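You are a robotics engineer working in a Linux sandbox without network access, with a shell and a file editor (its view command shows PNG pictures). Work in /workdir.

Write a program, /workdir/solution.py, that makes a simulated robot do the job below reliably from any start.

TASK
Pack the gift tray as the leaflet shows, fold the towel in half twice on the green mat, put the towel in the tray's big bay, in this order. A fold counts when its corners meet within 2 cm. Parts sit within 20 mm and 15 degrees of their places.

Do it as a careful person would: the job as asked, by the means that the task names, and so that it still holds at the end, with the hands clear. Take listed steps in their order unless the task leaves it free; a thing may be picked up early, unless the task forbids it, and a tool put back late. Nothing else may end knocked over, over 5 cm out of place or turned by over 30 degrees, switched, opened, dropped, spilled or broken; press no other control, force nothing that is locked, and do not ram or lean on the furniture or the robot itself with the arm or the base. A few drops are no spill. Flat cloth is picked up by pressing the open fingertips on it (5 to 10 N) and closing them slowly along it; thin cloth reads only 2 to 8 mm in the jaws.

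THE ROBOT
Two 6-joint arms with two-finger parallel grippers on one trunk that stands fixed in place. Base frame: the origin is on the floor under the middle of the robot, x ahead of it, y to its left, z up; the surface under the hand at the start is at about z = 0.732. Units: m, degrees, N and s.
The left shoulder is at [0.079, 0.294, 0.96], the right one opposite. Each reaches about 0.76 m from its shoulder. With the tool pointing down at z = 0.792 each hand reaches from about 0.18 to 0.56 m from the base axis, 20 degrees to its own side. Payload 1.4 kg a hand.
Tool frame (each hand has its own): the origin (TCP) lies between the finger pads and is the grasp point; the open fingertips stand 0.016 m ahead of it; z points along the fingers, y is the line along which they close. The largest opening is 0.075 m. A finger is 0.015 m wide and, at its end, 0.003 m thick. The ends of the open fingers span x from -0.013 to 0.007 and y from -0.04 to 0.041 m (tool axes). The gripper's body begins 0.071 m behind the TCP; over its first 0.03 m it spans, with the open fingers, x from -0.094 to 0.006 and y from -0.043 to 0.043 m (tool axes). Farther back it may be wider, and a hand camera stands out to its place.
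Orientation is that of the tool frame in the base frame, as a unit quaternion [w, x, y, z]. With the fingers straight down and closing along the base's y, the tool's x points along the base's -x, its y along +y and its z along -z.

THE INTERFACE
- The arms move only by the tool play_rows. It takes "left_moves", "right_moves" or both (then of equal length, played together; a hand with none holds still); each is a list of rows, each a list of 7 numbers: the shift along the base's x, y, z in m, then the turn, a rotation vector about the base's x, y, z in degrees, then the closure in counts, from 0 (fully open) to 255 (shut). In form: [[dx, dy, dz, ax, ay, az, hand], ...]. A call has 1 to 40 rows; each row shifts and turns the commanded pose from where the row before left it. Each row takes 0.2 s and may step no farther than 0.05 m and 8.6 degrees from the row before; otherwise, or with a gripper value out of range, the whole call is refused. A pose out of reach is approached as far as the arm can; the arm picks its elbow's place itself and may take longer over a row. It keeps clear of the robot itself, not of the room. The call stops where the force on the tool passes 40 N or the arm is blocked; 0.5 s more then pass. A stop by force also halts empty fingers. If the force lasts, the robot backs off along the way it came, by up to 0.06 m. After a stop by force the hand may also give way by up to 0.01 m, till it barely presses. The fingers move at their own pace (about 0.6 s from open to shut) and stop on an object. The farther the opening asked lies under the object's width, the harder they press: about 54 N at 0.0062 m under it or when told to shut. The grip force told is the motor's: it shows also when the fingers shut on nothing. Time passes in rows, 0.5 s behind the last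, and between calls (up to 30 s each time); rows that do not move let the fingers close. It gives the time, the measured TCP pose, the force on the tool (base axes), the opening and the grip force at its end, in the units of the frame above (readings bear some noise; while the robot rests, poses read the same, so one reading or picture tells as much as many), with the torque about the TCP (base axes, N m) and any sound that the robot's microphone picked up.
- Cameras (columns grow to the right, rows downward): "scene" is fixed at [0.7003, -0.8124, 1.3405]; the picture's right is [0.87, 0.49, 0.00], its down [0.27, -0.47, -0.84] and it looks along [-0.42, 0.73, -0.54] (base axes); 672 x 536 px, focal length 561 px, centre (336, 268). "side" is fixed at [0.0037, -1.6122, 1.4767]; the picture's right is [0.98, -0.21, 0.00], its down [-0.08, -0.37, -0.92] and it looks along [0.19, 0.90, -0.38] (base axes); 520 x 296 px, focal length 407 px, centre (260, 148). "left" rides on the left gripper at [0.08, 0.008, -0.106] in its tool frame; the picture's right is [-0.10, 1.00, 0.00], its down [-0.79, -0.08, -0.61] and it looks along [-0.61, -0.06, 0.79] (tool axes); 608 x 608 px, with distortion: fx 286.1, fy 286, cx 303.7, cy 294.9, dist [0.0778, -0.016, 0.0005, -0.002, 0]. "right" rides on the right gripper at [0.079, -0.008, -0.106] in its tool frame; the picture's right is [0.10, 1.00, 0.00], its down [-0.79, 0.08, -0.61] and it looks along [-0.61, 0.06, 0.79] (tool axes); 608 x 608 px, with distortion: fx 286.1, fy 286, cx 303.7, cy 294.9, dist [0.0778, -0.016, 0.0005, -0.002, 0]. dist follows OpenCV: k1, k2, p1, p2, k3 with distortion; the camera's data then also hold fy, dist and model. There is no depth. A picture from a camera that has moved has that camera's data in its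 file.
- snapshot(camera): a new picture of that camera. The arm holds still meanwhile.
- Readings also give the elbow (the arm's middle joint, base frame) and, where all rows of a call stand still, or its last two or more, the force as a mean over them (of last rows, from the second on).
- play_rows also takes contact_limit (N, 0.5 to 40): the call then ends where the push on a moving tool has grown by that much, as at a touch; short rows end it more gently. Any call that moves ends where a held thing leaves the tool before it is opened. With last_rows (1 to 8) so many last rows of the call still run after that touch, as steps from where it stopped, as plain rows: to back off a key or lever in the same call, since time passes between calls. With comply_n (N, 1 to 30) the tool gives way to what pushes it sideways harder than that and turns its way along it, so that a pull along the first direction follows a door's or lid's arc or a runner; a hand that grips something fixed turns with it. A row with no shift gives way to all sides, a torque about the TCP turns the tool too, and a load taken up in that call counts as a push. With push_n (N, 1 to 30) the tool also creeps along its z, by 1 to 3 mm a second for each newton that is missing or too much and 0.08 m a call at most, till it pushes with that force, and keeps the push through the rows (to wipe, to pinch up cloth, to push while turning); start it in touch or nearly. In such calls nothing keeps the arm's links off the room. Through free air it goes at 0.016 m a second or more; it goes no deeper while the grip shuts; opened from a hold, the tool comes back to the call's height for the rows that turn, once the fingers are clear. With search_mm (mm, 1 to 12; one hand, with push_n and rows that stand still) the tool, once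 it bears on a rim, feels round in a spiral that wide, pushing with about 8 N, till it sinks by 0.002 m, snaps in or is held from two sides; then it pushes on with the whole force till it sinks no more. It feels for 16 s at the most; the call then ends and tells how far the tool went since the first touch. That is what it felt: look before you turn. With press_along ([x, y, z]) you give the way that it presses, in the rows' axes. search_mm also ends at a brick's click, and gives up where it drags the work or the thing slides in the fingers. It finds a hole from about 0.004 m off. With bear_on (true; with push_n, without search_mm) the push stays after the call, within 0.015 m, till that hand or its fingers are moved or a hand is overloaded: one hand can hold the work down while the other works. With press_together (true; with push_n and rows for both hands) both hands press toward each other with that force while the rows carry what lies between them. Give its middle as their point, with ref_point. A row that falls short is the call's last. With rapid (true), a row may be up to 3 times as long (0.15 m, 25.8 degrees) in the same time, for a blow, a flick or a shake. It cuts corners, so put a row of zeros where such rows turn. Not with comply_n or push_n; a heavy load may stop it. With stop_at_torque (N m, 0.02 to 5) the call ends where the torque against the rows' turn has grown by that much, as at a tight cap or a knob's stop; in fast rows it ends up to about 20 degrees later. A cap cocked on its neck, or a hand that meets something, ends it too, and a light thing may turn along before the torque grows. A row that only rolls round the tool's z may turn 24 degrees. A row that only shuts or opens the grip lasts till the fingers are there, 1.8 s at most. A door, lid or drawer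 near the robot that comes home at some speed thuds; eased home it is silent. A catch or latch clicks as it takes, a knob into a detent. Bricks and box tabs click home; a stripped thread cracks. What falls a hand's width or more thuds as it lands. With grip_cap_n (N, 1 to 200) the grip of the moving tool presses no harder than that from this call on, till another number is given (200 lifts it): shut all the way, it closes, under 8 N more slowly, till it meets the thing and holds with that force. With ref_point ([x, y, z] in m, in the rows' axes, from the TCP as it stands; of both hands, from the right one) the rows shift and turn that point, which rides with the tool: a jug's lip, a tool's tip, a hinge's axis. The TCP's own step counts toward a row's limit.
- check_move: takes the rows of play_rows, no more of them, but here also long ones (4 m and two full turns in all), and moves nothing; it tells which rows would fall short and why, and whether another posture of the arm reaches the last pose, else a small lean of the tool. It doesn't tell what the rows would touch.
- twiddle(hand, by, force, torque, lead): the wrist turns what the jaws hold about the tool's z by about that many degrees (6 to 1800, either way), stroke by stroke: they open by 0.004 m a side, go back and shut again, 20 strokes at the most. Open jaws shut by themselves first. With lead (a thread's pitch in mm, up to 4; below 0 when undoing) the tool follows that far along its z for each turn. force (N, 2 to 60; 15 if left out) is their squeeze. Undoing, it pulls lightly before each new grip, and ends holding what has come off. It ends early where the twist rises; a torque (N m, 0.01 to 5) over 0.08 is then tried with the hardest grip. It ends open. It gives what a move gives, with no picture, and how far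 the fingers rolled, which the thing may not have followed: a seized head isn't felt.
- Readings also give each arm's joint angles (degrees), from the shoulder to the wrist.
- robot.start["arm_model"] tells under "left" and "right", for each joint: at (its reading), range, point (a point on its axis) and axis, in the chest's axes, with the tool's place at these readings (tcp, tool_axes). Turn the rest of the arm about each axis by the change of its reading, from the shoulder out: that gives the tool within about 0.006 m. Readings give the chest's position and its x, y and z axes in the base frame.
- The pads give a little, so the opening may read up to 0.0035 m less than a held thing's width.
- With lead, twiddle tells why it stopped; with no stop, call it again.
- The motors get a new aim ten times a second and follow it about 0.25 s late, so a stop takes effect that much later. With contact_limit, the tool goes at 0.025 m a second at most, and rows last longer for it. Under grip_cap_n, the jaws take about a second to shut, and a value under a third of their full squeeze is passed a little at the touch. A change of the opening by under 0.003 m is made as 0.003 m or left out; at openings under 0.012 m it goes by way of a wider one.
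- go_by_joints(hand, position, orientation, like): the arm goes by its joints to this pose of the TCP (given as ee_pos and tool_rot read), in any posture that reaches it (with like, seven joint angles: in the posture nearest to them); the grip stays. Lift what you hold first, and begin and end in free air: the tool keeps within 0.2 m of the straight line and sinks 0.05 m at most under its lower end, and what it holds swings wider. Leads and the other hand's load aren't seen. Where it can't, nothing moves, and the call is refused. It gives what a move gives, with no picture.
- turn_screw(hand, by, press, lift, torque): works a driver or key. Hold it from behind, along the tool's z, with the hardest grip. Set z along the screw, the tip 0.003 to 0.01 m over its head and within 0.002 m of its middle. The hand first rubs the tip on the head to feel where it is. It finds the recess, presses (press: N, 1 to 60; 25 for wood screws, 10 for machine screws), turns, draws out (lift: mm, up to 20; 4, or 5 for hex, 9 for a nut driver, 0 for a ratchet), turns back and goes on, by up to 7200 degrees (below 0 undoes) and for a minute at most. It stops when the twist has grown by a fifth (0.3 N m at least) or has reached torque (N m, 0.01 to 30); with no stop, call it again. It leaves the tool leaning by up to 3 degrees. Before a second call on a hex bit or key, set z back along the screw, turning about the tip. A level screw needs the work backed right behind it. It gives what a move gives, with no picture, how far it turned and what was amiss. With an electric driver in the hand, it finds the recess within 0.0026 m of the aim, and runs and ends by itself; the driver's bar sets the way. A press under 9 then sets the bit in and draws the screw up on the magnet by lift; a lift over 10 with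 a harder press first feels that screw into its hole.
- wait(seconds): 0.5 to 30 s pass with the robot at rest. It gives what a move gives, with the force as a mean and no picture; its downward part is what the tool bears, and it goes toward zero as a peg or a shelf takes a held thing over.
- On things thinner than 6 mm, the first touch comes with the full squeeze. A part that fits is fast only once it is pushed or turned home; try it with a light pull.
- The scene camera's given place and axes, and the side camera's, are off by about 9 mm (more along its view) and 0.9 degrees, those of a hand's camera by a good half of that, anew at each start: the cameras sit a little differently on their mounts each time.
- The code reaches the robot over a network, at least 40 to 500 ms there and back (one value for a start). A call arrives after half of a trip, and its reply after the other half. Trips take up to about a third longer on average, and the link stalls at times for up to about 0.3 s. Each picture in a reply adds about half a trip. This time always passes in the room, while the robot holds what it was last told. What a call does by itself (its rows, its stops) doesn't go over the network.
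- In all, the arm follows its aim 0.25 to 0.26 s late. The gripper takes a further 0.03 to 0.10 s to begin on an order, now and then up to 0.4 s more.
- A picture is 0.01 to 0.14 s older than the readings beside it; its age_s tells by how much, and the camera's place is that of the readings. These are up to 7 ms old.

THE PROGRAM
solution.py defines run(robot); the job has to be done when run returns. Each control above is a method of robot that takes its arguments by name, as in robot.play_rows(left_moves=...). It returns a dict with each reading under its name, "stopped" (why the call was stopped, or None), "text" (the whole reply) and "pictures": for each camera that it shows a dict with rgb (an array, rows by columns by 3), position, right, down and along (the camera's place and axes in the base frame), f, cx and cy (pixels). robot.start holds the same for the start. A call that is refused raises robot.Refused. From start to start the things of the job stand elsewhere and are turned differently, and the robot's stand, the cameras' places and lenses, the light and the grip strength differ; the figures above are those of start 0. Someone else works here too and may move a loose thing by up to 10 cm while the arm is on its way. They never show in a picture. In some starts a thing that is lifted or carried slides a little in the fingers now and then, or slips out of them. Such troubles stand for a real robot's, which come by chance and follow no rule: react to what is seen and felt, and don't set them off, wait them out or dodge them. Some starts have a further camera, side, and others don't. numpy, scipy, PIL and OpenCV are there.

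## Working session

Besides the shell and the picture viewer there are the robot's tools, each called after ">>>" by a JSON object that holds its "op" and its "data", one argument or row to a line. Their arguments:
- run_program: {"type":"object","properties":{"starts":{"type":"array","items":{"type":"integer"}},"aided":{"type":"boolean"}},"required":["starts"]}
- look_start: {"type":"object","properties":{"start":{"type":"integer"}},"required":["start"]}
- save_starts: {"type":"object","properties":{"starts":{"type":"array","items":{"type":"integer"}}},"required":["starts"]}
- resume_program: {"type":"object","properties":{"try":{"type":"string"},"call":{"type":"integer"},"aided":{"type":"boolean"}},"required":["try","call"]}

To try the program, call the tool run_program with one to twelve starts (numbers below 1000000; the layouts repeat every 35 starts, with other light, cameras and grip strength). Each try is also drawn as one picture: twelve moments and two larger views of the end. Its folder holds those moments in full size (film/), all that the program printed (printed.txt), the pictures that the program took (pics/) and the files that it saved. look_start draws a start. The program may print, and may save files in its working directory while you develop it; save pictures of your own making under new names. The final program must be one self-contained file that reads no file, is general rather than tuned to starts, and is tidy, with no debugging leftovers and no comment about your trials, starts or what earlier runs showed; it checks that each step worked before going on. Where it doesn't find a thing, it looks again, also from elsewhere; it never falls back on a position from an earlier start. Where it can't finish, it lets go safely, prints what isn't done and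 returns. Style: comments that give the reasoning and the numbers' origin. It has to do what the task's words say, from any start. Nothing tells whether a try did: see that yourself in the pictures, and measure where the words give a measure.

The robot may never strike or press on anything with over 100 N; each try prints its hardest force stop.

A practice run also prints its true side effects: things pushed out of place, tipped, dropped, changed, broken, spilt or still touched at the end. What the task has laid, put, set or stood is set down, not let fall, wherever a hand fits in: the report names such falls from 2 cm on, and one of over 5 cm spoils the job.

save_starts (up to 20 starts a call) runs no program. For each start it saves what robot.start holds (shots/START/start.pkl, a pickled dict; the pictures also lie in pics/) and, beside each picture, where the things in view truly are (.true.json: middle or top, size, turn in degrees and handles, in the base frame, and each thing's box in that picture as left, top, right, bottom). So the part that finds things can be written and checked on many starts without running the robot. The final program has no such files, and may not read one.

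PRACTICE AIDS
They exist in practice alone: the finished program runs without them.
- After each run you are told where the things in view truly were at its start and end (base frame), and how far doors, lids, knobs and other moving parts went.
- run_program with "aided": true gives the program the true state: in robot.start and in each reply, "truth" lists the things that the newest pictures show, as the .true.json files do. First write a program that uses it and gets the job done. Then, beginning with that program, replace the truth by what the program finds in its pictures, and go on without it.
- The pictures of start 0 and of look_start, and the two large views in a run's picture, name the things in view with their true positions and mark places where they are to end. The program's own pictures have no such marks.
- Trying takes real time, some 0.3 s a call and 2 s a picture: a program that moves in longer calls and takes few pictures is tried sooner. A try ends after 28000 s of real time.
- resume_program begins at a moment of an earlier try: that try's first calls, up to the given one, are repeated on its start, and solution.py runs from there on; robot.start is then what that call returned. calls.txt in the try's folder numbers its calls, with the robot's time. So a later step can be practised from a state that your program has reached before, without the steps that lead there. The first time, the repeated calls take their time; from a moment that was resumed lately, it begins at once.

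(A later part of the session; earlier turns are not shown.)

```bash
cd /workdir; ls; wc -l src/* dev/*.py; cat src/a_geom.py src/c_parts.py src/d_space.py
```

```text
data
dev
mont.py
pics
runs
shots
solution.py
src
src_020
start0
tools_list.py
   208 src/a_geom.py
   411 src/b_calib.py
   145 src/c_parts.py
    76 src/d_space.py
   222 src/e_arms.py
   102 src/f_survey.py
   211 src/g_sight.py
   229 src/h_scene.py
   162 src/i_plan.py
   118 src/j_pack.py
  1884 dev/_sol.py
    48 dev/aid.py
     9 dev/build.py
    21 dev/carve.py
    10 dev/chk_survey.py
    67 dev/doe.py
    17 dev/ds.py
    23 dev/e1.py
    24 dev/e2.py
    18 dev/e3.py
    17 dev/e4.py
     5 dev/e5.py
     8 dev/e6.py
    11 dev/e7.py
    12 dev/e8.py
    10 dev/e9.py
    10 dev/ev.py
    59 dev/fitm.py
    27 dev/geo.py
     7 dev/geo2.py
    44 dev/kin.py
    35 dev/kin_.py
    21 dev/ld.py
    22 dev/lib0.py
    17 dev/mkdata.py
    44 dev/mot.py
    12 dev/ov.py
    67 dev/pnp.py
     9 dev/sh.py
    10 dev/sh2.py
    19 dev/stereo.py
     5 dev/sub.py
    22 dev/t_cal.py
     7 dev/t_cal2.py
    24 dev/t_col.py
    36 dev/t_col2.py
    19 dev/t_ev.py
    13 dev/t_find.py
    45 dev/t_fit.py
    18 dev/t_held.py
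     8 dev/t_lr.py
    38 dev/t_plan.py
    14 dev/t_rest.py
     8 dev/t_rest2.py
    18 dev/t_show.py
    12 dev/t_show2.py
    16 dev/t_sur.py
    21 dev/t_wb.py
    20 dev/t_x.py
    29 dev/truthsight.py
   105 dev/tw.py
  4949 total
"""Pack the bath-set gift tray, fold the towel twice and lay it in the tray's big bay.

The readings put a hand up to some degrees off, so the program first calibrates both arms and
their cameras on the mat and the tray, and then plans in true coordinates (m, degrees).
"""
import collections
import functools
import itertools
import math

import cv2
import numpy as np
from scipy import ndimage, spatial

HANDS = ("left", "right")
UP = np.array([0.0, 0.0, 1.0])

# Sizes of the things of the job. Heights are above the floor.
TABLE_Z = 0.730
MAT_Z = 0.732
MAT_HALF = np.array([0.160, 0.210])
TRAY_HALF = np.array([0.135, 0.185])
TRAY_TOP_Z = 0.766
TRAY_FLOOR_Z = 0.735


class Trouble(Exception):
    """A step of the job could not be done."""


# ---------------------------------------------------------------------------------------------
# Poses and kinematics
# ---------------------------------------------------------------------------------------------

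def rotation(vector):
    return cv2.Rodrigues(np.radians(np.asarray(vector, float)))[0]


def rotation_vector(matrix):
    return np.degrees(cv2.Rodrigues(np.ascontiguousarray(matrix))[0].ravel())


def rot_x(angle):
    c, s = math.cos(math.radians(angle)), math.sin(math.radians(angle))
    return np.array([[1, 0, 0], [0, c, -s], [0, s, c]])


def rot_y(angle):
    c, s = math.cos(math.radians(angle)), math.sin(math.radians(angle))
    return np.array([[c, 0, s], [0, 1, 0], [-s, 0, c]])


def rot_z(angle):
    c, s = math.cos(math.radians(angle)), math.sin(math.radians(angle))
    return np.array([[c, -s, 0], [s, c, 0], [0, 0, 1]])


def wrap(angle, period=360.0):
    return (angle + period / 2) % period - period / 2


def unit(vector):
    return vector / np.maximum(np.linalg.norm(vector, axis=-1, keepdims=True), 1e-12)


def pose(position, axes=None):
    result = np.eye(4)
    result[:3, 3] = position
    if axes is not None:
        result[:3, :3] = axes
    return result


def flat_pose(x, y, z, yaw):
    return pose((x, y, z), rot_z(yaw))


def yaw_of(frame):
    return math.degrees(math.atan2(frame[1, 0], frame[0, 0]))


def inverse(frame):
    return pose(-frame[:3, :3].T @ frame[:3, 3], frame[:3, :3].T)


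def carry(frame, points):
    """Points given in a frame, in that frame's parent."""
    return np.asarray(points, float) @ frame[:3, :3].T + frame[:3, 3]


def shifted(frame, shift):
    return pose(frame[:3, 3] + shift, frame[:3, :3])


def blend(a, b, share):
    turn = rotation(share * rotation_vector(b[:3, :3] @ a[:3, :3].T))
    return pose(a[:3, 3] + share * (b[:3, 3] - a[:3, 3]), turn @ a[:3, :3])


def gap(a, b):
    """Distance and angle between two poses."""
    return (np.linalg.norm(b[:3, 3] - a[:3, 3]),
            np.linalg.norm(rotation_vector(b[:3, :3] @ a[:3, :3].T)))


def box_corners(low, high):
    return np.array(list(itertools.product(*zip(low, high))), float)


def box_surface(low, high, spacing):
    """Points on the faces of a box."""
    lines = [np.linspace(a, b, 2 + int((b - a) / spacing)) for a, b in zip(low, high)]
    points = np.stack(np.meshgrid(*lines, indexing="ij"), -1).reshape(-1, 3)
    return points[(np.isclose(points, low) | np.isclose(points, high)).any(1)]


def tool_axes(heading, tilt, bank=0.0):
    """Fingers down, the camera looking towards `heading`, the fingers tilted that way by `tilt`.

    Without bank the closing line stays level, so both fingertips are equally high.
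    """
    return rot_z(heading) @ rot_y(-tilt) @ rot_x(bank) @ np.diag([-1.0, 1.0, -1.0])


# Link lengths and joint ranges as arm_model gives them (its locked third joint is left out).
SHOULDER_OFFSET, UPPER_ARM, FOREARM, WRIST_LINK = 0.020, 0.2640, 0.2522, 0.0740
FOREARM_BEND = 13.75
TCP_FROM_WRIST = np.array([0.0437, 0.0, 0.1663])
JOINT_RANGE = np.array([[-148, 173], [-88, 118], [2, 175], [-88, 88], [2, 178], [-118, 118]], float)
MIRROR = {"left": -1.0, "right": 1.0}
ARM_BASE = {"left": np.array([0.06, 0.30, 0.96]), "right": np.array([0.06, -0.30, 0.96])}


def arm_chain(hand, joints):
    """The tool's pose, a point on each joint's axis, and each joint's axis."""
    side = MIRROR[hand]
    plane = rot_z(side * joints[0])
    shoulder = ARM_BASE[hand] + plane[:, 0] * SHOULDER_OFFSET
    elbow = shoulder + plane @ rot_y(joints[1])[:, 2] * UPPER_ARM
    pitch = elbow + plane @ rot_y(joints[1] + joints[2] - FOREARM_BEND)[:, 2] * FOREARM
    link = plane @ rot_y(joints[1] + joints[2] + joints[3])
    wrist = pitch + link[:, 2] * WRIST_LINK
    axes = link @ rot_x(side * (joints[4] - 90)) @ rot_z(side * joints[5])
    across = plane[:, 1]
    return (pose(wrist + axes @ TCP_FROM_WRIST, axes),
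            np.array([ARM_BASE[hand], shoulder, elbow, pitch, wrist, wrist]),
            np.array([side * UP, across, across, across, side * link[:, 0], side * axes[:, 2]]))


def solve_arm(hand, tools):
    """The joint angles (elbow up) for one tool pose or an array of them; NaN where too far away."""
    side = MIRROR[hand]
    x, y, z = np.moveaxis(tools[..., :3, 3] - tools[..., :3, :3] @ TCP_FROM_WRIST - ARM_BASE[hand], -1, 0)
    bearing = np.arctan2(y, x)
    # The tool's axes as seen in the arm's own upright plane.
    c, s = np.cos(bearing)[..., None], np.sin(bearing)[..., None]
    ahead = c * tools[..., 0, :3] + s * tools[..., 1, :3]
    aside = c * tools[..., 1, :3] - s * tools[..., 0, :3]
    pitch = np.arctan2(ahead[..., 2], tools[..., 2, 2]) % (2 * np.pi)
    swing = -np.arcsin(np.clip(aside[..., 2], -1, 1))
    roll = np.arctan2(aside[..., 0], aside[..., 1])
    out = np.hypot(x, y) - SHOULDER_OFFSET - WRIST_LINK * np.sin(pitch)
    up = z - WRIST_LINK * np.cos(pitch)
    cosine = (out ** 2 + up ** 2 - UPPER_ARM ** 2 - FOREARM ** 2) / (2 * UPPER_ARM * FOREARM)
    bend = np.arccos(np.where(np.abs(cosine) <= 1, cosine, np.nan))
    shoulder = np.arctan2(out, up) - np.arctan2(FOREARM * np.sin(bend), UPPER_ARM + FOREARM * cosine)
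    elbow = bend + math.radians(FOREARM_BEND)
    return np.degrees(np.stack([side * bearing, shoulder, elbow, pitch - shoulder - elbow,
                                np.pi / 2 + side * swing, side * roll], -1))


def joint_room(joints):
    """Degrees to the nearest joint limit.

    An elbow within 16 degrees of straight counts as one: there the arm swings and misreads forces.
    """
    room = np.minimum(joints - JOINT_RANGE[:, 0], JOINT_RANGE[:, 1] - joints).min(-1)
    return np.nan_to_num(np.minimum(room, joints[..., 2] - FOREARM_BEND - 16), nan=-180.0)


def gravity_torques(tool, points, axes):
    """Rough torque of the arm's own weight about each joint (N m), from masses of a light arm."""
    masses = np.array([1.2, 0.5, 0.6, 0.4, 0.4, 0.7])
    places = np.array([(points[1] + points[2]) / 2, points[2], (points[2] + points[3]) / 2,
                       points[3], points[4], points[4] + tool[:3, :3] @ (0.01, 0.0, 0.07)])
    beyond = np.arange(6) >= np.array([0, 0, 2, 4, 5, 5])[:, None]
    lever = (beyond * masses) @ places - (beyond @ masses)[:, None] * points
    return 9.81 * (lever[:, 0] * axes[:, 1] - lever[:, 1] * axes[:, 0])


# One finger, seen from the side and from the camera (tool axes, stereo from two openings):
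# for each z, the x of its flaring far edge and its thickness. Its near edge is straight.
FINGER_NEAR_X = 0.0055
FINGERTIP_Z = 0.016
FINGER_Z = np.array([16, 10, 2, -4, -9, -14, -20, -26, -34, -42, -49, -55, -60]) * 1e-3
FINGER_FAR_X = np.array([-6, -10.5, -18.5, -24, -28.5, -33.5, -38, -44, -53, -64, -77, -90, -92]) * 1e-3
FINGER_THICKNESS = np.array([3.2, 3.9, 5.3, 6.4, 7.3, 8.6, 10.3, 12.8, 16.3, 19.0, 21.8, 23.6, 24]) * 1e-3
FINGER_PAD = 0.001      # the visible inner face lies this far behind the opening that is read
OPEN = 0.075


def finger_points(opening, side):
    """Corners of one finger's cross-sections: (section, corner, xyz), outer corners first."""
    inner = np.full_like(FINGER_Z, side * (opening / 2 + FINGER_PAD))
    outer = side * (opening / 2 + FINGER_THICKNESS)
    near = np.full_like(FINGER_Z, FINGER_NEAR_X)
    return np.stack([np.c_[near, outer, FINGER_Z], np.c_[FINGER_FAR_X, outer, FINGER_Z],
                     np.c_[FINGER_FAR_X, inner, FINGER_Z], np.c_[near, inner, FINGER_Z]], axis=1)


# ---------------------------------------------------------------------------------------------
# The parts: shapes (mm), grips, and their places as the leaflet shows them
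# ---------------------------------------------------------------------------------------------

def rounded_box(half_x, half_y, low, high, radius):
    directions = unit(np.array([d for d in itertools.product((0, 1), repeat=3) if any(d)], float))
    corner = np.array([half_x, half_y, (high - low) / 2]) - radius + radius * directions
    return np.vstack([corner * signs for signs in itertools.product((-1, 1), repeat=3)]) + (
        0, 0, (low + high) / 2)


def turned_shape(*profile):
    """A body of revolution from (radius, height) pairs."""
    angles = np.radians(np.arange(0, 360, 15))
    return np.vstack([np.c_[r * np.cos(angles), r * np.sin(angles), np.full(len(angles), z)]
                      for r, z in profile])


# The right slide, toe towards +x, measured from its silhouettes. The sole: x, its right and left
# edge, its bottom and top.
SOLE = np.array([(-94.5, -7, 7, 2, 26), (-91, -17.5, 18, 1, 26), (-84, -24, 24, 0, 25),
                 (-72, -28.5, 28.5, 0, 23), (-55, -29, 29, 0, 21.5), (-35, -29, 28.5, 0, 21),
                 (-15, -32, 30.5, 0, 21), (10, -35.5, 35, 0, 21), (33, -37, 38, 0, 21),
                 (55, -36, 38, 0, 22.5), (70, -32, 35, 0.5, 24), (82, -26, 30, 2.5, 26),
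                 (90, -17, 22.5, 4, 27.5), (94.5, -3.5, 11.5, 4.5, 28.5)])
# Its side: share of its height, and how far it is drawn in there.
SOLE_SIDE = np.array([(0, 4), (0.2, 1.5), (0.5, 0), (0.8, 0.5), (1, 4)])
# The strap's rear and front arch: x and y of the right foot, of the left foot, x and z of the top.
STRAP = np.array([(-14, -30, -11, 31, -12, 61), (54, -32, 51, 37, 42, 41)])


def slide_pieces(side):
    pieces = []
    for rows in (SOLE[:6], SOLE[5:8], SOLE[7:]):       # the waist is hollow, each stretch convex
        pieces.append(np.array([(x * (1 - inset / 94.5), y, low + share * (high - low))
                                for x, right, left, low, high in rows for share, inset in SOLE_SIDE
                                for y in (right + inset * (left - right) / 56,
                                          left - inset * (left - right) / 56)]))
    across = (1 - np.cos(np.radians(np.arange(0, 181, 15)))) / 2
    rise = np.sin(np.radians(np.arange(0, 181, 15)))
    arches = []
    for x0, y0, x1, y1, top_x, top_z in STRAP:
        xs = x0 + (x1 - x0) * across
        arches.append(np.c_[xs + (top_x - (x0 + x1) / 2) * rise, y0 + (y1 - y0) * across,
                            20 + (top_z - 20) * rise ** 0.8])
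    return [("foam", piece * (1, side, 1)) for piece in pieces + [np.vstack(arches)]]


PINCH = np.array([0.0, 0.0, 0.010])       # 6 to 8 mm from the fingertip, whichever way it is tilted
WIDEST_GRIP = 0.069
# A hand that cannot stand square to a part takes it askew; the closing jaws then turn the part.
SKEWS, SKEW_COST = (0, -12, 12, -24, 24), 0.5


class Part:
    """A thing to be packed: convex pieces of one colour each, listed from the bottom up.

    A pinch is (x, y, z, heading of the hand, skew, cost). `turns` are the turns about the vertical
    that leave the part looking as the leaflet shows it, `topples` the ways it may fall over.
    `place` is its x and y in the tray, and how far along y from there the fingers fit in best.
    """

    def __init__(self, name, pieces, pinches, turns, topples, place):
        self.name, self.turns, self.topples = name, turns, topples
        self.pieces = [(colour, corners * 1e-3) for colour, corners in pieces]
        self.corners = np.vstack([corners for _, corners in self.pieces])
        self.middle = (self.corners.min(0) + self.corners.max(0)) / 2
        self.radius = np.linalg.norm(self.corners - self.middle, axis=1).max()
        self.colours = list(dict.fromkeys(colour for colour, _ in pieces))
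        self.soft = "foam" in self.colours
        self.place, self.aim = np.array([place[:2], (place[0], place[1] + place[2])]) * 1e-3
        self.faces = [spatial.ConvexHull(corners).equations for _, corners in self.pieces]
        cloud = box_surface(self.corners.min(0), self.corners.max(0), 0.012)
        self.surface = np.unique(self.corners[spatial.cKDTree(self.corners).query(cloud)[1]], axis=0)
        # A grip is the tool's pose in the part's frame: a pinch, with the hand turned by any
        # angle about the line along which it closes.
        tilts = np.array([pose(-tool_axes(0, tilt) @ PINCH, tool_axes(0, tilt)) for tilt in range(-180, 180, 3)])
        self.grips = np.vstack([flat_pose(x * 1e-3, y * 1e-3, z * 1e-3, heading + skew) @ tilts
                                for x, y, z, heading, skew, _ in pinches])
        self.grip_costs = np.repeat([cost + abs(skew) * SKEW_COST for *_, skew, cost in pinches], len(tilts))
        # For each grip, the one that it ends as once the jaws have turned the part square.
        square = [pinches.index((*pinch[:4], 0, pinch[5])) for pinch in pinches]
        self.holds = (np.array(square)[:, None] * len(tilts) + np.arange(len(tilts))).ravel()
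        self.pose = None         # None while it is not known where the part lies
        self.hint = None         # then, about where it was last
        self.false_alarms = 0    # how often it was missed in a picture and found in its old place

    def solids(self, frame=None):
        return [carry(self.pose if frame is None else frame, corners) for _, corners in self.pieces]

    def lose(self):
        self.pose, self.hint = None, carry(self.pose, self.middle)

    def is_near(self, frame, distance, angle):
        """Whether the part lies as in this frame, or turned so that it looks the same."""
        gaps = [gap(self.pose, frame @ flat_pose(0, 0, 0, turn - self.turns[0])) for turn in self.turns]
        return any(d < distance and a < angle for d, a in gaps)

    @functools.lru_cache(maxsize=None)
    def width(self, grip):
        """The opening at which the pads meet the part; infinite if more than the pads would."""
        tool = self.grips[grip]
        body, pads = carry(tool, GRIPPER_POINTS), carry(tool, hand_points(0.0)[len(GRIPPER_POINTS):] * (1, 0, 1))
        extent = 0.0
        for faces in self.faces:
            if (body @ faces[:, :3].T + faces[:, 3]).max(1).min() < 0.002:
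                return math.inf
            # Where the lines through the pads, along which they close, enter and leave the piece.
            slopes = faces[:, :3] @ tool[:3, 1] + 1e-9
            cuts = -(pads @ faces[:, :3].T + faces[:, 3]) / slopes
            low, high = cuts[:, slopes < 0].max(1), cuts[:, slopes > 0].min(1)
            extent = max(extent, np.max(np.maximum(-low, high), where=low < high, initial=0.0))
        return 2 * extent if 2 * extent <= WIDEST_GRIP else math.inf


def box_pinches(half_x, half_y, heights):
    """Across the length or the width, at the middle or, to reach further, nearer one end."""
    pinches = []
    for heading, along in ((0, half_x), (90, half_y), (180, half_x), (270, half_y)):
        for share, (z, cost), skew in itertools.product((0, 0.35, 0.65), heights, SKEWS):
            x, y, _ = rot_z(heading) @ (-share * along, 0, 0)
            pinches.append((x, y, z, heading, skew, cost + 5 * share))
    return pinches


def make_parts():
    """The parts in the leaflet's order. The tray's x points from the slides' heels to their toes."""
    # A slide is held by its sole, as near the strap (and its centre of weight) as the hand fits.
    waist = [(x, 0, 14, heading, skew, abs(x + 26) / 12)
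             for x in (-10, -18, -26, -36, -48, -60, -72) for heading in (0, 180) for skew in SKEWS]
    waist += [(18, 0, 42, heading, 0, 6) for heading in (90, 270)]
    soap = [("soap", rounded_box(30, 21, 0, 26, 5)), ("label", rounded_box(29, 11.5, 25.6, 26, 0))]
    brush = [("red", rounded_box(29.5, 16.5, 0, 10.5, 4.5)), ("bristles", rounded_box(26.5, 14.5, 10, 24, 0))]
    bottle = [("yellow", turned_shape((13.5, 0), (15.3, 1.5), (15.3, 50), (10, 58.5))),
              ("cap", turned_shape((10, 58.5), (10, 72)))]
    round_body = [(0, 0, z, heading, 0, cost) for z, cost in ((45, 0), (30, 1))
                  for heading in range(0, 360, 15)]
    slide_topples, box_topples = [rot_x(90), rot_x(-90), rot_x(180)], [rot_x(90), rot_y(90), rot_x(180)]
    return [Part("left slide", slide_pieces(-1), waist, [0], slide_topples, (-30, -52, 2)),
            Part("right slide", slide_pieces(1), waist, [0], slide_topples, (-30, -138, 4)),
            Part("soap", soap, box_pinches(30, 21, ((14, 0), (20, 0.5))), [90, 270], box_topples, (102, -41, -2)),
            Part("brush", brush, box_pinches(30, 17, ((11, 0),)), [90, 270], box_topples, (102, -108, -6)),
            Part("bottle", bottle, round_body, range(0, 360, 15), [rot_y(90)], (102, -161, 4))]


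# ---------------------------------------------------------------------------------------------
# Free space
# ---------------------------------------------------------------------------------------------

# The gripper's body and its camera (tool axes), each with 3 mm to spare.
GRIPPER_POINTS = np.vstack([box_surface((-0.097, -0.046, -0.104), (0.009, 0.046, -0.055), 0.018),
                            box_surface((0.065, -0.026, -0.131), (0.105, 0.026, -0.093), 0.014)])
# The wrist's motors and the links are 34 mm in radius at most; balls of 44 mm stand in for them.
LINK_BALL = 0.044 * unit(box_surface((-1, -1, -1), (1, 1, 1), 1.5))


@functools.lru_cache(maxsize=None)
def hand_points(opening):
    """Points on the fingers and the gripper, in the tool frame."""
    levels = np.arange(FINGERTIP_Z, -0.072, -0.003)
    points = [GRIPPER_POINTS]
    for side in (-1, 1):
        corners = finger_points(opening, side).reshape(len(FINGER_Z), -1)
        corners = np.array([np.interp(-levels, -FINGER_Z, column) for column in corners.T])
        corners = corners.T.reshape(-1, 4, 3)
        points += [corners.reshape(-1, 3), corners[::2, :2].mean(1), corners[::2, 2:].mean(1)]
    return np.vstack(points)


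def link_points(hand, joints):
    """Points around the forearm and the wrist."""
    tool, points, axes = arm_chain(hand, joints)
    elbow, pitch, wrist = points[2:5]
    outward = -MIRROR[hand] * axes[4]       # the fifth joint's housing juts out this way
    centres = [elbow + (pitch - elbow) * share for share in (0, 0.25, 0.5, 0.75)]
    centres += [pitch + 0.012 * axes[3], pitch - 0.012 * axes[3], wrist,
                wrist + 0.04 * tool[:3, 2], wrist + 0.075 * outward]
    return (np.array(centres)[:, None] + LINK_BALL).reshape(-1, 3)


FINE_GRID = Grid((0.1, -0.8), (0.9, 0.75), 0.001)
# The platform on which the arms stand, and their feet, as far as the robot keeps clear of them.
ROBOT_SOLIDS = [box_corners((0.0, -0.43, 0.79), (0.165, 0.43, 0.85)),
                box_corners((0.0, 0.24, 0.85), (0.135, 0.36, 1.0)),
                box_corners((0.0, -0.36, 0.85), (0.135, -0.24, 1.0))]
# The tray's floor, its four walls and its two dividers (mm, from the middle of its floor).
TRAY_SOLIDS = [box_corners(low, high) * 1e-3 for low, high in (
    ((-135, -185, -5), (135, 185, 0)),
    ((-135, -185, 0), (-130, 185, 31)), ((130, -185, 0), (135, 185, 31)),
    ((-135, -185, 0), (135, -180, 31)), ((-135, 180, 0), (135, 185, 31)),
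    ((-135, -4.5, 0), (135, 0, 31)), ((70, -185, 0), (74, 0, 31)))]
# Another job's things, up to 62 mm high, lie from 5 cm to the right of the tray on.
NEIGHBOURS = box_corners((-0.2, -0.6, 0), (0.2, -0.235, 0.065))
TOWEL_HALF = np.array([0.131, 0.191])
TOWEL_Z = 0.7365


class Space:
    """The room as a map of heights, with convex solids standing in it."""

    def __init__(self, solids):
        self.heights = np.full(FINE_GRID.shape, TABLE_Z, np.float32)
        for corners in solids:
            low, high = FINE_GRID.index(corners.min(0)), FINE_GRID.index(corners.max(0))
            window = np.s_[low[0]:high[0] + 1, low[1]:high[1] + 1]
            cells = FINE_GRID.points[window]
            covered = np.zeros(cells.shape[:2], np.uint8)
            fill_hull(covered, (corners[:, :2] - cells[0, 0])[:, ::-1] / FINE_GRID.cell, 1)
            faces = spatial.ConvexHull(corners).equations
            faces = faces[faces[:, 2] > 0.1]
            tops = (-(cells @ faces[:, :2].T + faces[:, 3]) / faces[:, 2]).min(-1)
            self.heights[window] = np.maximum(self.heights[window], covered * tops)
        self.widened = {}

    def headroom(self, points, margin):
        """How far the lowest of the points stays above whatever is within `margin` of it."""
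        if margin not in self.widened:
            self.widened[margin] = cv2.dilate(self.heights, disc(round(margin / FINE_GRID.cell)))
        return (points[..., 2] - self.widened[margin][FINE_GRID.index(points)]).min()
```

```bash
cd /workdir; cat src/e_arms.py src/f_survey.py
```

```text
# ---------------------------------------------------------------------------------------------
# Moving the arms
# ---------------------------------------------------------------------------------------------

ROW_SHIFT, ROW_TURN = 0.040, 7.0     # per row at full pace, safely under 0.05 m and 8.6 degrees
STRETCHED_ELBOW = 50.0
TRAVEL_MARGIN = 0.010                # the hand trails its path by about this much at full pace


def joint_line(*corners):
    """Joint angles along straight lines between the corners, at most 2 degrees apart."""
    return np.vstack([np.linspace(a, b, 2 + int(np.abs(b - a).max() / 2))
                      for a, b in zip(corners, corners[1:])])


def pose_line(*corners):
    """Poses along straight lines between the corners, at most 8 mm and 3 degrees apart."""
    poses = [corners[0]]
    for a, b in zip(corners, corners[1:]):
        distance, angle = gap(a, b)
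        count = 1 + int(max(distance / 0.008, angle / 3))
        poses += [blend(a, b, k / count) for k in range(1, count + 1)]
    return poses


class Arms:
    """Both arms, commanded in true coordinates.

    Every move is reckoned from where the readings put the arm, so errors of tracking never add up.
    """

    def __init__(self, robot):
        self.robot = robot
        self.calibration = Calibration()
        self.joints, self.opening, self.force = {}, {}, {}
        self.slack = {hand: np.zeros(6) for hand in HANDS}
        self.asked_opening = {hand: OPEN for hand in HANDS}
        self.gains = {hand: np.ones(3) for hand in HANDS}      # each camera's white balance
        self.read(robot.start)

    def read(self, reply):
        for hand in HANDS:
            joints = np.delete(reply[hand + "_joint angles"], 2)
            moved = joints - self.joints.get(hand, joints)
            self.slack[hand] = np.where(abs(moved) > 0.25, -BACKLASH * np.sign(moved), self.slack[hand])
            self.joints[hand] = joints
            self.opening[hand] = reply[hand + "_gripper_width"]
            self.force[hand] = np.array(reply[hand + "_contact_force"])

    def tool(self, hand):
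        return self.calibration.true_tool(hand, self.joints[hand], self.slack[hand])

    def reach(self, hand, tools, room=1.0):
        """The joint angles along a run of tool poses; None if the arm cannot follow it."""
        path = []
        for tool in tools:
            joints = self.calibration.joints_for(hand, tool)
            if joint_room(joints) < room or (path and np.abs(joints - path[-1]).max() > 60):
                return None
            path.append(joints)

    def above(self, hand, tool, height):
        """The pose that much higher, drawn in a little if the arm is at full stretch; else None."""
        inward = unit((ARM_BASE[hand] - tool[:3, 3]) * (1, 1, 0))
        poses = (shifted(tool, height * UP + pull * inward) for pull in np.arange(0, 0.005 + height / 3, 0.003))
        return next((lifted for lifted in poses if self.reach(hand, [lifted]) is not None), None)

    def headroom(self, hand, joints, space, margin, opening, load=()):
        """How far the arm, and a load given in tool axes, stay above things within the margin."""
        tool = self.calibration.true_tool(hand, joints)
        links = carry(tool @ inverse(arm_chain(hand, joints)[0]), link_points(hand, joints))
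        own = np.vstack([hand_points(round(opening, 3)), np.reshape(load, (-1, 3))])
        points = np.vstack([carry(tool, own), links])
        low, high = OTHER_ARM[hand]
        return -1.0 if ((points > low) & (points < high)).all(1).any() else space.headroom(points, margin)

    def is_free(self, hand, path, space, opening, load=()):
        """Whether a path keeps its distance, which may shrink within 6 degrees of its ends."""
        from_ends = np.minimum(np.abs(path - path[0]).max(1), np.abs(path - path[-1]).max(1))
        for k in np.argsort(np.arange(len(path)) % 5, kind="stable"):     # coarse first
            margin = TRAVEL_MARGIN if from_ends[k] > 6 else 0.0
            if from_ends[k] > 1 and self.headroom(hand, path[k], space, margin, opening, load) < margin:
                return False
        return True

    def send(self, poses, openings, **options):
        """Play rows through the given poses (as the robot reads them); tells why it stopped."""
        rows = {}
        for hand, run in poses.items():
            closures = np.interp(openings[hand], (0, OPEN), (255, 0))
            rows[hand] = [[*map(float, b[:3, 3] - a[:3, 3]),
                           *map(float, rotation_vector(b[:3, :3] @ a[:3, :3].T)), round(closure)]
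                          for a, b, closure in zip(run, run[1:], map(float, closures))]
            self.asked_opening[hand] = openings[hand][-1]
        for first in range(0, max(map(len, rows.values())), 40):
            reply = self.robot.play_rows(
                **{hand + "_moves": rows[hand][first:first + 40] for hand in rows}, **options)
            self.read(reply)
            if reply["stopped"]:
                return reply["stopped"]
        return None

    def follow(self, paths, pace=1.0, opening=None, **options):
        """Follow joint paths of equal length, starting and ending gently."""
        paths = {hand: np.vstack([self.joints[hand], path]) for hand, path in paths.items()}
        steps = []
        for hand, path in paths.items():
            poses = [arm_chain(hand, joints)[0] for joints in path]
            gaps = np.array([gap(a, b) for a, b in zip(poses, poses[1:])])
            steps.append((gaps / (ROW_SHIFT, ROW_TURN)).max(1) / pace + 1e-9)
        progress = np.r_[0, np.max(steps, axis=0).cumsum()]
        # A row at the end lets the arm come to rest; stretched out, it swings for a second more.
        stretched = min(path[-1, 2] for path in paths.values()) < STRETCHED_ELBOW
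        rows = np.r_[0, 0.5, np.ones(int(progress[-1])), 0.5, np.zeros(6 if stretched else 1)].cumsum()
        rows *= progress[-1] / rows[-1]
        poses, openings = {}, {}
        for hand, path in paths.items():
            joints = np.array([np.interp(rows, progress, column) for column in path.T]).T
            poses[hand] = [arm_chain(hand, row)[0] for row in joints]
            openings[hand] = [self.asked_opening[hand] if opening is None else opening] * (len(rows) - 1)
        return self.send(poses, openings, **options)

    def move(self, runs, pace=0.5, **options):
        """Take each tool in a straight line through its poses; tells why it stopped."""
        count = max(len(pose_line(self.tool(hand), run[0])) for hand, run in runs.items())
        paths = {}
        for hand, run in runs.items():
            lead_in = [blend(self.tool(hand), run[0], k / count) for k in range(1, count)]
            paths[hand] = self.reach(hand, lead_in + list(run), room=-3.0)
            if paths[hand] is None:
                raise Trouble(f"the {hand} arm cannot reach where it should go")
        return self.follow(paths, pace, **options)

    def settle(self, hand, goal, tolerance=0.001, tries=3, **options):
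        """Go straight to a pose, and go on while friction leaves the tool short of it."""
        for _ in range(tries):
            distance, angle = gap(self.tool(hand), goal)
            if distance < tolerance and angle < 1.5:
                break
            stopped = self.move({hand: [goal]}, **options)
            if stopped:
                return stopped
        return None

    def rise(self, hand, height, pace=0.3):
        """Lift the hand, as far as it can be; tells why it stopped."""
        tools = [self.above(hand, self.tool(hand), step) for step in np.linspace(0, height, 7)[1:]]
        tools = [tool for tool in tools if tool is not None]
        return self.move({hand: tools}, pace) if tools else None

    def grip(self, hands, opening, rows=1, **options):
        """Change the opening over a number of rows while the hands stand still."""
        return self.send({hand: [np.eye(4)] * (rows + 1) for hand in hands},
                         {hand: np.linspace(self.asked_opening[hand], opening, rows + 1)[1:]
                          for hand in hands}, **options)

    def route(self, hand, goal, space, opening):
        """A free joint path to the goal: straight if possible, else with the arm drawn up."""
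        start = self.joints[hand]

        def raised(joints, angle):
            joints = joints + np.array([0, -1.0, 0.3, 0.4, 0, 0]) * angle
            return np.clip(joints, JOINT_RANGE[:, 0] + 2, JOINT_RANGE[:, 1] - 2)

        detours = [[]] + [[raised((start + goal) / 2, angle)] for angle in (8, 16)]
        detours += [[raised(start, angle), raised(goal, angle)] for angle in (8, 16, 28)]
        detours += [[raised(start, angle), PARKED[hand], raised(goal, angle)] for angle in (8, 20)]
        paths = (joint_line(start, *detour, goal) for detour in detours)
        return next((path for path in paths if self.is_free(hand, path, space, opening)), None)

    def travel(self, hand, goal, space, opening=OPEN):
        """Take the empty hand through free air to these joint angles."""
        if np.abs(goal - self.joints[hand]).max() < 1 and abs(opening - self.opening[hand]) < 0.004:
            return
        path = self.route(hand, goal, space, max(opening, self.opening[hand]))
        if path is None:
            raise Trouble(f"the {hand} arm finds no free way")
        if self.follow({hand: path}, opening=opening):
            raise Trouble(f"the {hand} arm was stopped on its way")

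    def picture(self, hand):
        view = View(self.robot.snapshot(camera=hand)["pictures"][hand], hand, self.joints[hand],
                    self.slack[hand], self.opening[hand])
        return self.prepare(view)

    def prepare(self, view):
        view.classify(self.gains[view.hand])
        view.mask_hand(self.calibration.mount(view.hand))
        self.calibration.locate(view)
        return view


def posture(hand, x, y, z, heading, tilt, bank):
    return solve_arm(hand, pose((x, y, z), tool_axes(heading, tilt, bank)))


# Out of the other arm's way and high above everything, in front of the own shoulder.
PARKED = {"left": posture("left", 0.29, 0.31, 0.97, 0, 5, 0),
          "right": posture("right", 0.28, -0.42, 0.97, -25, 5, 0)}


def parking_box(hand):
    """The corners of a box around the parked hand and its wrist, with 2 cm to spare."""
    points = np.vstack([carry(arm_chain(hand, PARKED[hand])[0], hand_points(OPEN)), link_points(hand, PARKED[hand])])
    return points.min(0) - 0.02, points.max(0) + 0.02


OTHER_ARM = {"left": parking_box("right"), "right": parking_box("left")}

# Where the arms look from before anything is known (x, y, z, heading, tilt, bank): high and near
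# the robot. Together these views cover the table and turn every joint both ways.
SURVEY = {"left": [(0.42, 0.30, 1.02, 25, 25, 0), (0.44, 0.20, 1.00, -10, 25, 0),
                   (0.48, 0.29, 0.93, -35, 15, -10), (0.45, 0.06, 0.86, -65, 25, -20),
                   (0.23, 0.03, 0.87, -10, 15, -10), (0.34, 0.20, 1.00, -45, 40, 5),
                   (0.23, 0.23, 0.87, 5, -25, -20), (0.30, 0.26, 0.97, 30, 0, 0)],
          "right": [(0.42, -0.15, 1.00, 10, 25, 0), (0.46, 0.00, 0.98, 95, 35, 0),
                    (0.32, -0.21, 0.92, 95, 10, -30), (0.34, -0.33, 0.87, 70, 30, 15),
                    (0.42, -0.54, 0.90, 35, 15, 0), (0.40, -0.42, 1.00, -15, 20, 0),
                    (0.30, -0.24, 0.88, -65, -5, 30)]}


# ---------------------------------------------------------------------------------------------
# Getting to know the workplace
# ---------------------------------------------------------------------------------------------

MAT_COLOUR = np.array([77.0, 111.0, 88.0])     # the mat in white light: every camera's reference
COARSE_TO_FINE = (30, 30, 20, 15, 10, 6, 4, 3, 2, 1.5, 1, 1, 1)
LEAFLET_HALF = np.array([0.0965, 0.210])      # its footprint; it leans back and is 0.265 high
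LEAFLET = np.array([(x, y, z) for y in (-0.222, 0.222)       # with 12 mm to spare all round
                    for x, z in ((-0.114, 0), (0.0, 0.275), (0.04, 0.275), (0.109, 0))])


def look_around(arms, places):
    views = []
    for hand in HANDS:
        for place in places[hand]:
            if arms.follow({hand: joint_line(arms.joints[hand], posture(hand, *place))}):
                raise Trouble(f"the {hand} arm was stopped while looking around")
            views.append(arms.picture(hand))
        arms.follow({hand: joint_line(arms.joints[hand], PARKED[hand])})
    return views


def calibrate(arms, views):
    """Calibrate from scratch on these views; tells whether mat and tray were found and fit."""
    calibration = arms.calibration = Calibration()
    for hand in HANDS:
        own = [view for view in views if view.hand == hand]
        green = np.vstack([view.colours[opened(view.green & view.clear, 2)] for view in own])
        if len(green) < 2000:
            return False
        arms.gains[hand] = arms.gains[hand] * MAT_COLOUR / np.median(green, axis=0)
        calibration.set_mount(hand, *fit_mount(hand, own))
        for view in own:
            arms.prepare(view)
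    mat = find_rectangle(TABLE_GRID.gather(views, MAT_Z, lambda v: 1.0 * v.green - v.table), MAT_HALF)
    calibration.state[Calibration.MAT] = mat * (1e3, 1e3, 1)
    # The mat alone settles the arms well enough to look for the tray; then both count.
    typical, spread = calibration.state.copy(), calibration.covariance.copy()
    calibration.refine(views, COARSE_TO_FINE, with_tray=False)
    typical[Calibration.TRAY] = calibration.state[Calibration.TRAY] = rough_tray(views)
    calibration.covariance = spread
    return all(map(fits_well, calibration.refine(views, COARSE_TO_FINE[3:], expected=typical)))


def rough_tray(views):
    """The tray is where wood is seen and no view shows the table or the mat."""
    evidence = TABLE_GRID.gather(views, 0.75, lambda v: 1.0 * v.wood - 5 * opened(v.table | v.green, 2))
    return find_rectangle(evidence, TRAY_HALF) * (1e3, 1e3, 1)


def fits_well(misses):
    return len(misses) > 200 and np.median(misses) < 0.8


def find_surroundings(views, calibration):
    """The tall things next to the work, as convex solids: the leaflet, and the wall on the left.

    Both stand where no view shows the table.
    """
    local = TABLE_GRID.local(calibration.mat)
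    seen = TABLE_GRID.gather(views, TABLE_Z, lambda view: opened(view.table | view.green, 2)) > 0.5
    seen |= (np.abs(local) < MAT_HALF).all(-1)
    seen |= (np.abs(TABLE_GRID.local(calibration.tray)) < TRAY_HALF + 0.01).all(-1)
    beyond_mat = (local[..., 0] > MAT_HALF[0]) & (np.abs(local[..., 1]) < 0.6)
    # The leaflet faces the robot. What lies behind its ridge is hidden anyway and tells nothing.
    evidence = np.where(seen, -1.0, beyond_mat & (local[..., 0] < MAT_HALF[0] + LEAFLET_HALF[0] * 2.5))
    x, y, yaw = find_rectangle(evidence, LEAFLET_HALF, np.arange(-30, 31, 1.5))
    leaflet = carry(flat_pose(x, y, TABLE_Z, yaw), LEAFLET)
    # The wall runs along the mat's short side, where the share of table seen drops off.
    ys = local[seen & (np.abs(local[..., 0] - 0.08) < 0.25), 1]
    wall_y = max(np.arange(MAT_HALF[1] + 0.1, 0.8, 0.002),
                 key=lambda y: np.sum(np.sign(y - ys) * np.maximum(1 - np.abs(y - ys) / 0.04, 0)))
    wall = carry(calibration.mat, box_corners((-0.6, wall_y, 0), (0.7, wall_y + 0.4, 1)))
    return [leaflet, wall, carry(calibration.tray, NEIGHBOURS)]


def find_stripes(views, calibration):
    """The towel's white stripes, each as the points of a thin solid with 4 mm to spare."""
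    grid = Grid(calibration.mat[:2, 3] - 0.25, calibration.mat[:2, 3] + 0.25, 0.002)
    white = grid.gather(views, TOWEL_Z, lambda view: 1.0 - 2 * (view.green | view.blue | view.table)) > 0
    white &= (np.abs(grid.local(calibration.mat)) < MAT_HALF).all(-1)
    labels, count = ndimage.label(grown(opened(white, 1), 2))
    stripes = [grid.points[labels == k + 1] for k in range(count)]
    return [np.vstack([np.c_[points, np.full(len(points), z)] for z in (MAT_Z, MAT_Z + 0.003)])
            for points in stripes if len(points) > 200]


def survey(arms):
    """Look around and calibrate. Returns the views."""
    arms.follow({"right": joint_line(arms.joints["right"], PARKED["right"])})
    arms.follow({"left": joint_line(arms.joints["left"], PARKED["left"])})
    views = look_around(arms, SURVEY)
    if not calibrate(arms, views):
        # Look again, from a little higher and with the hands turned.
        views = look_around(arms, {hand: [(x, y, z + 0.02, heading - 10, tilt, bank)
                                          for x, y, z, heading, tilt, bank in SURVEY[hand]]
                                   for hand in HANDS})
        if not calibrate(arms, views):
            raise Trouble("the mat and the tray were not found")
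    return views
```

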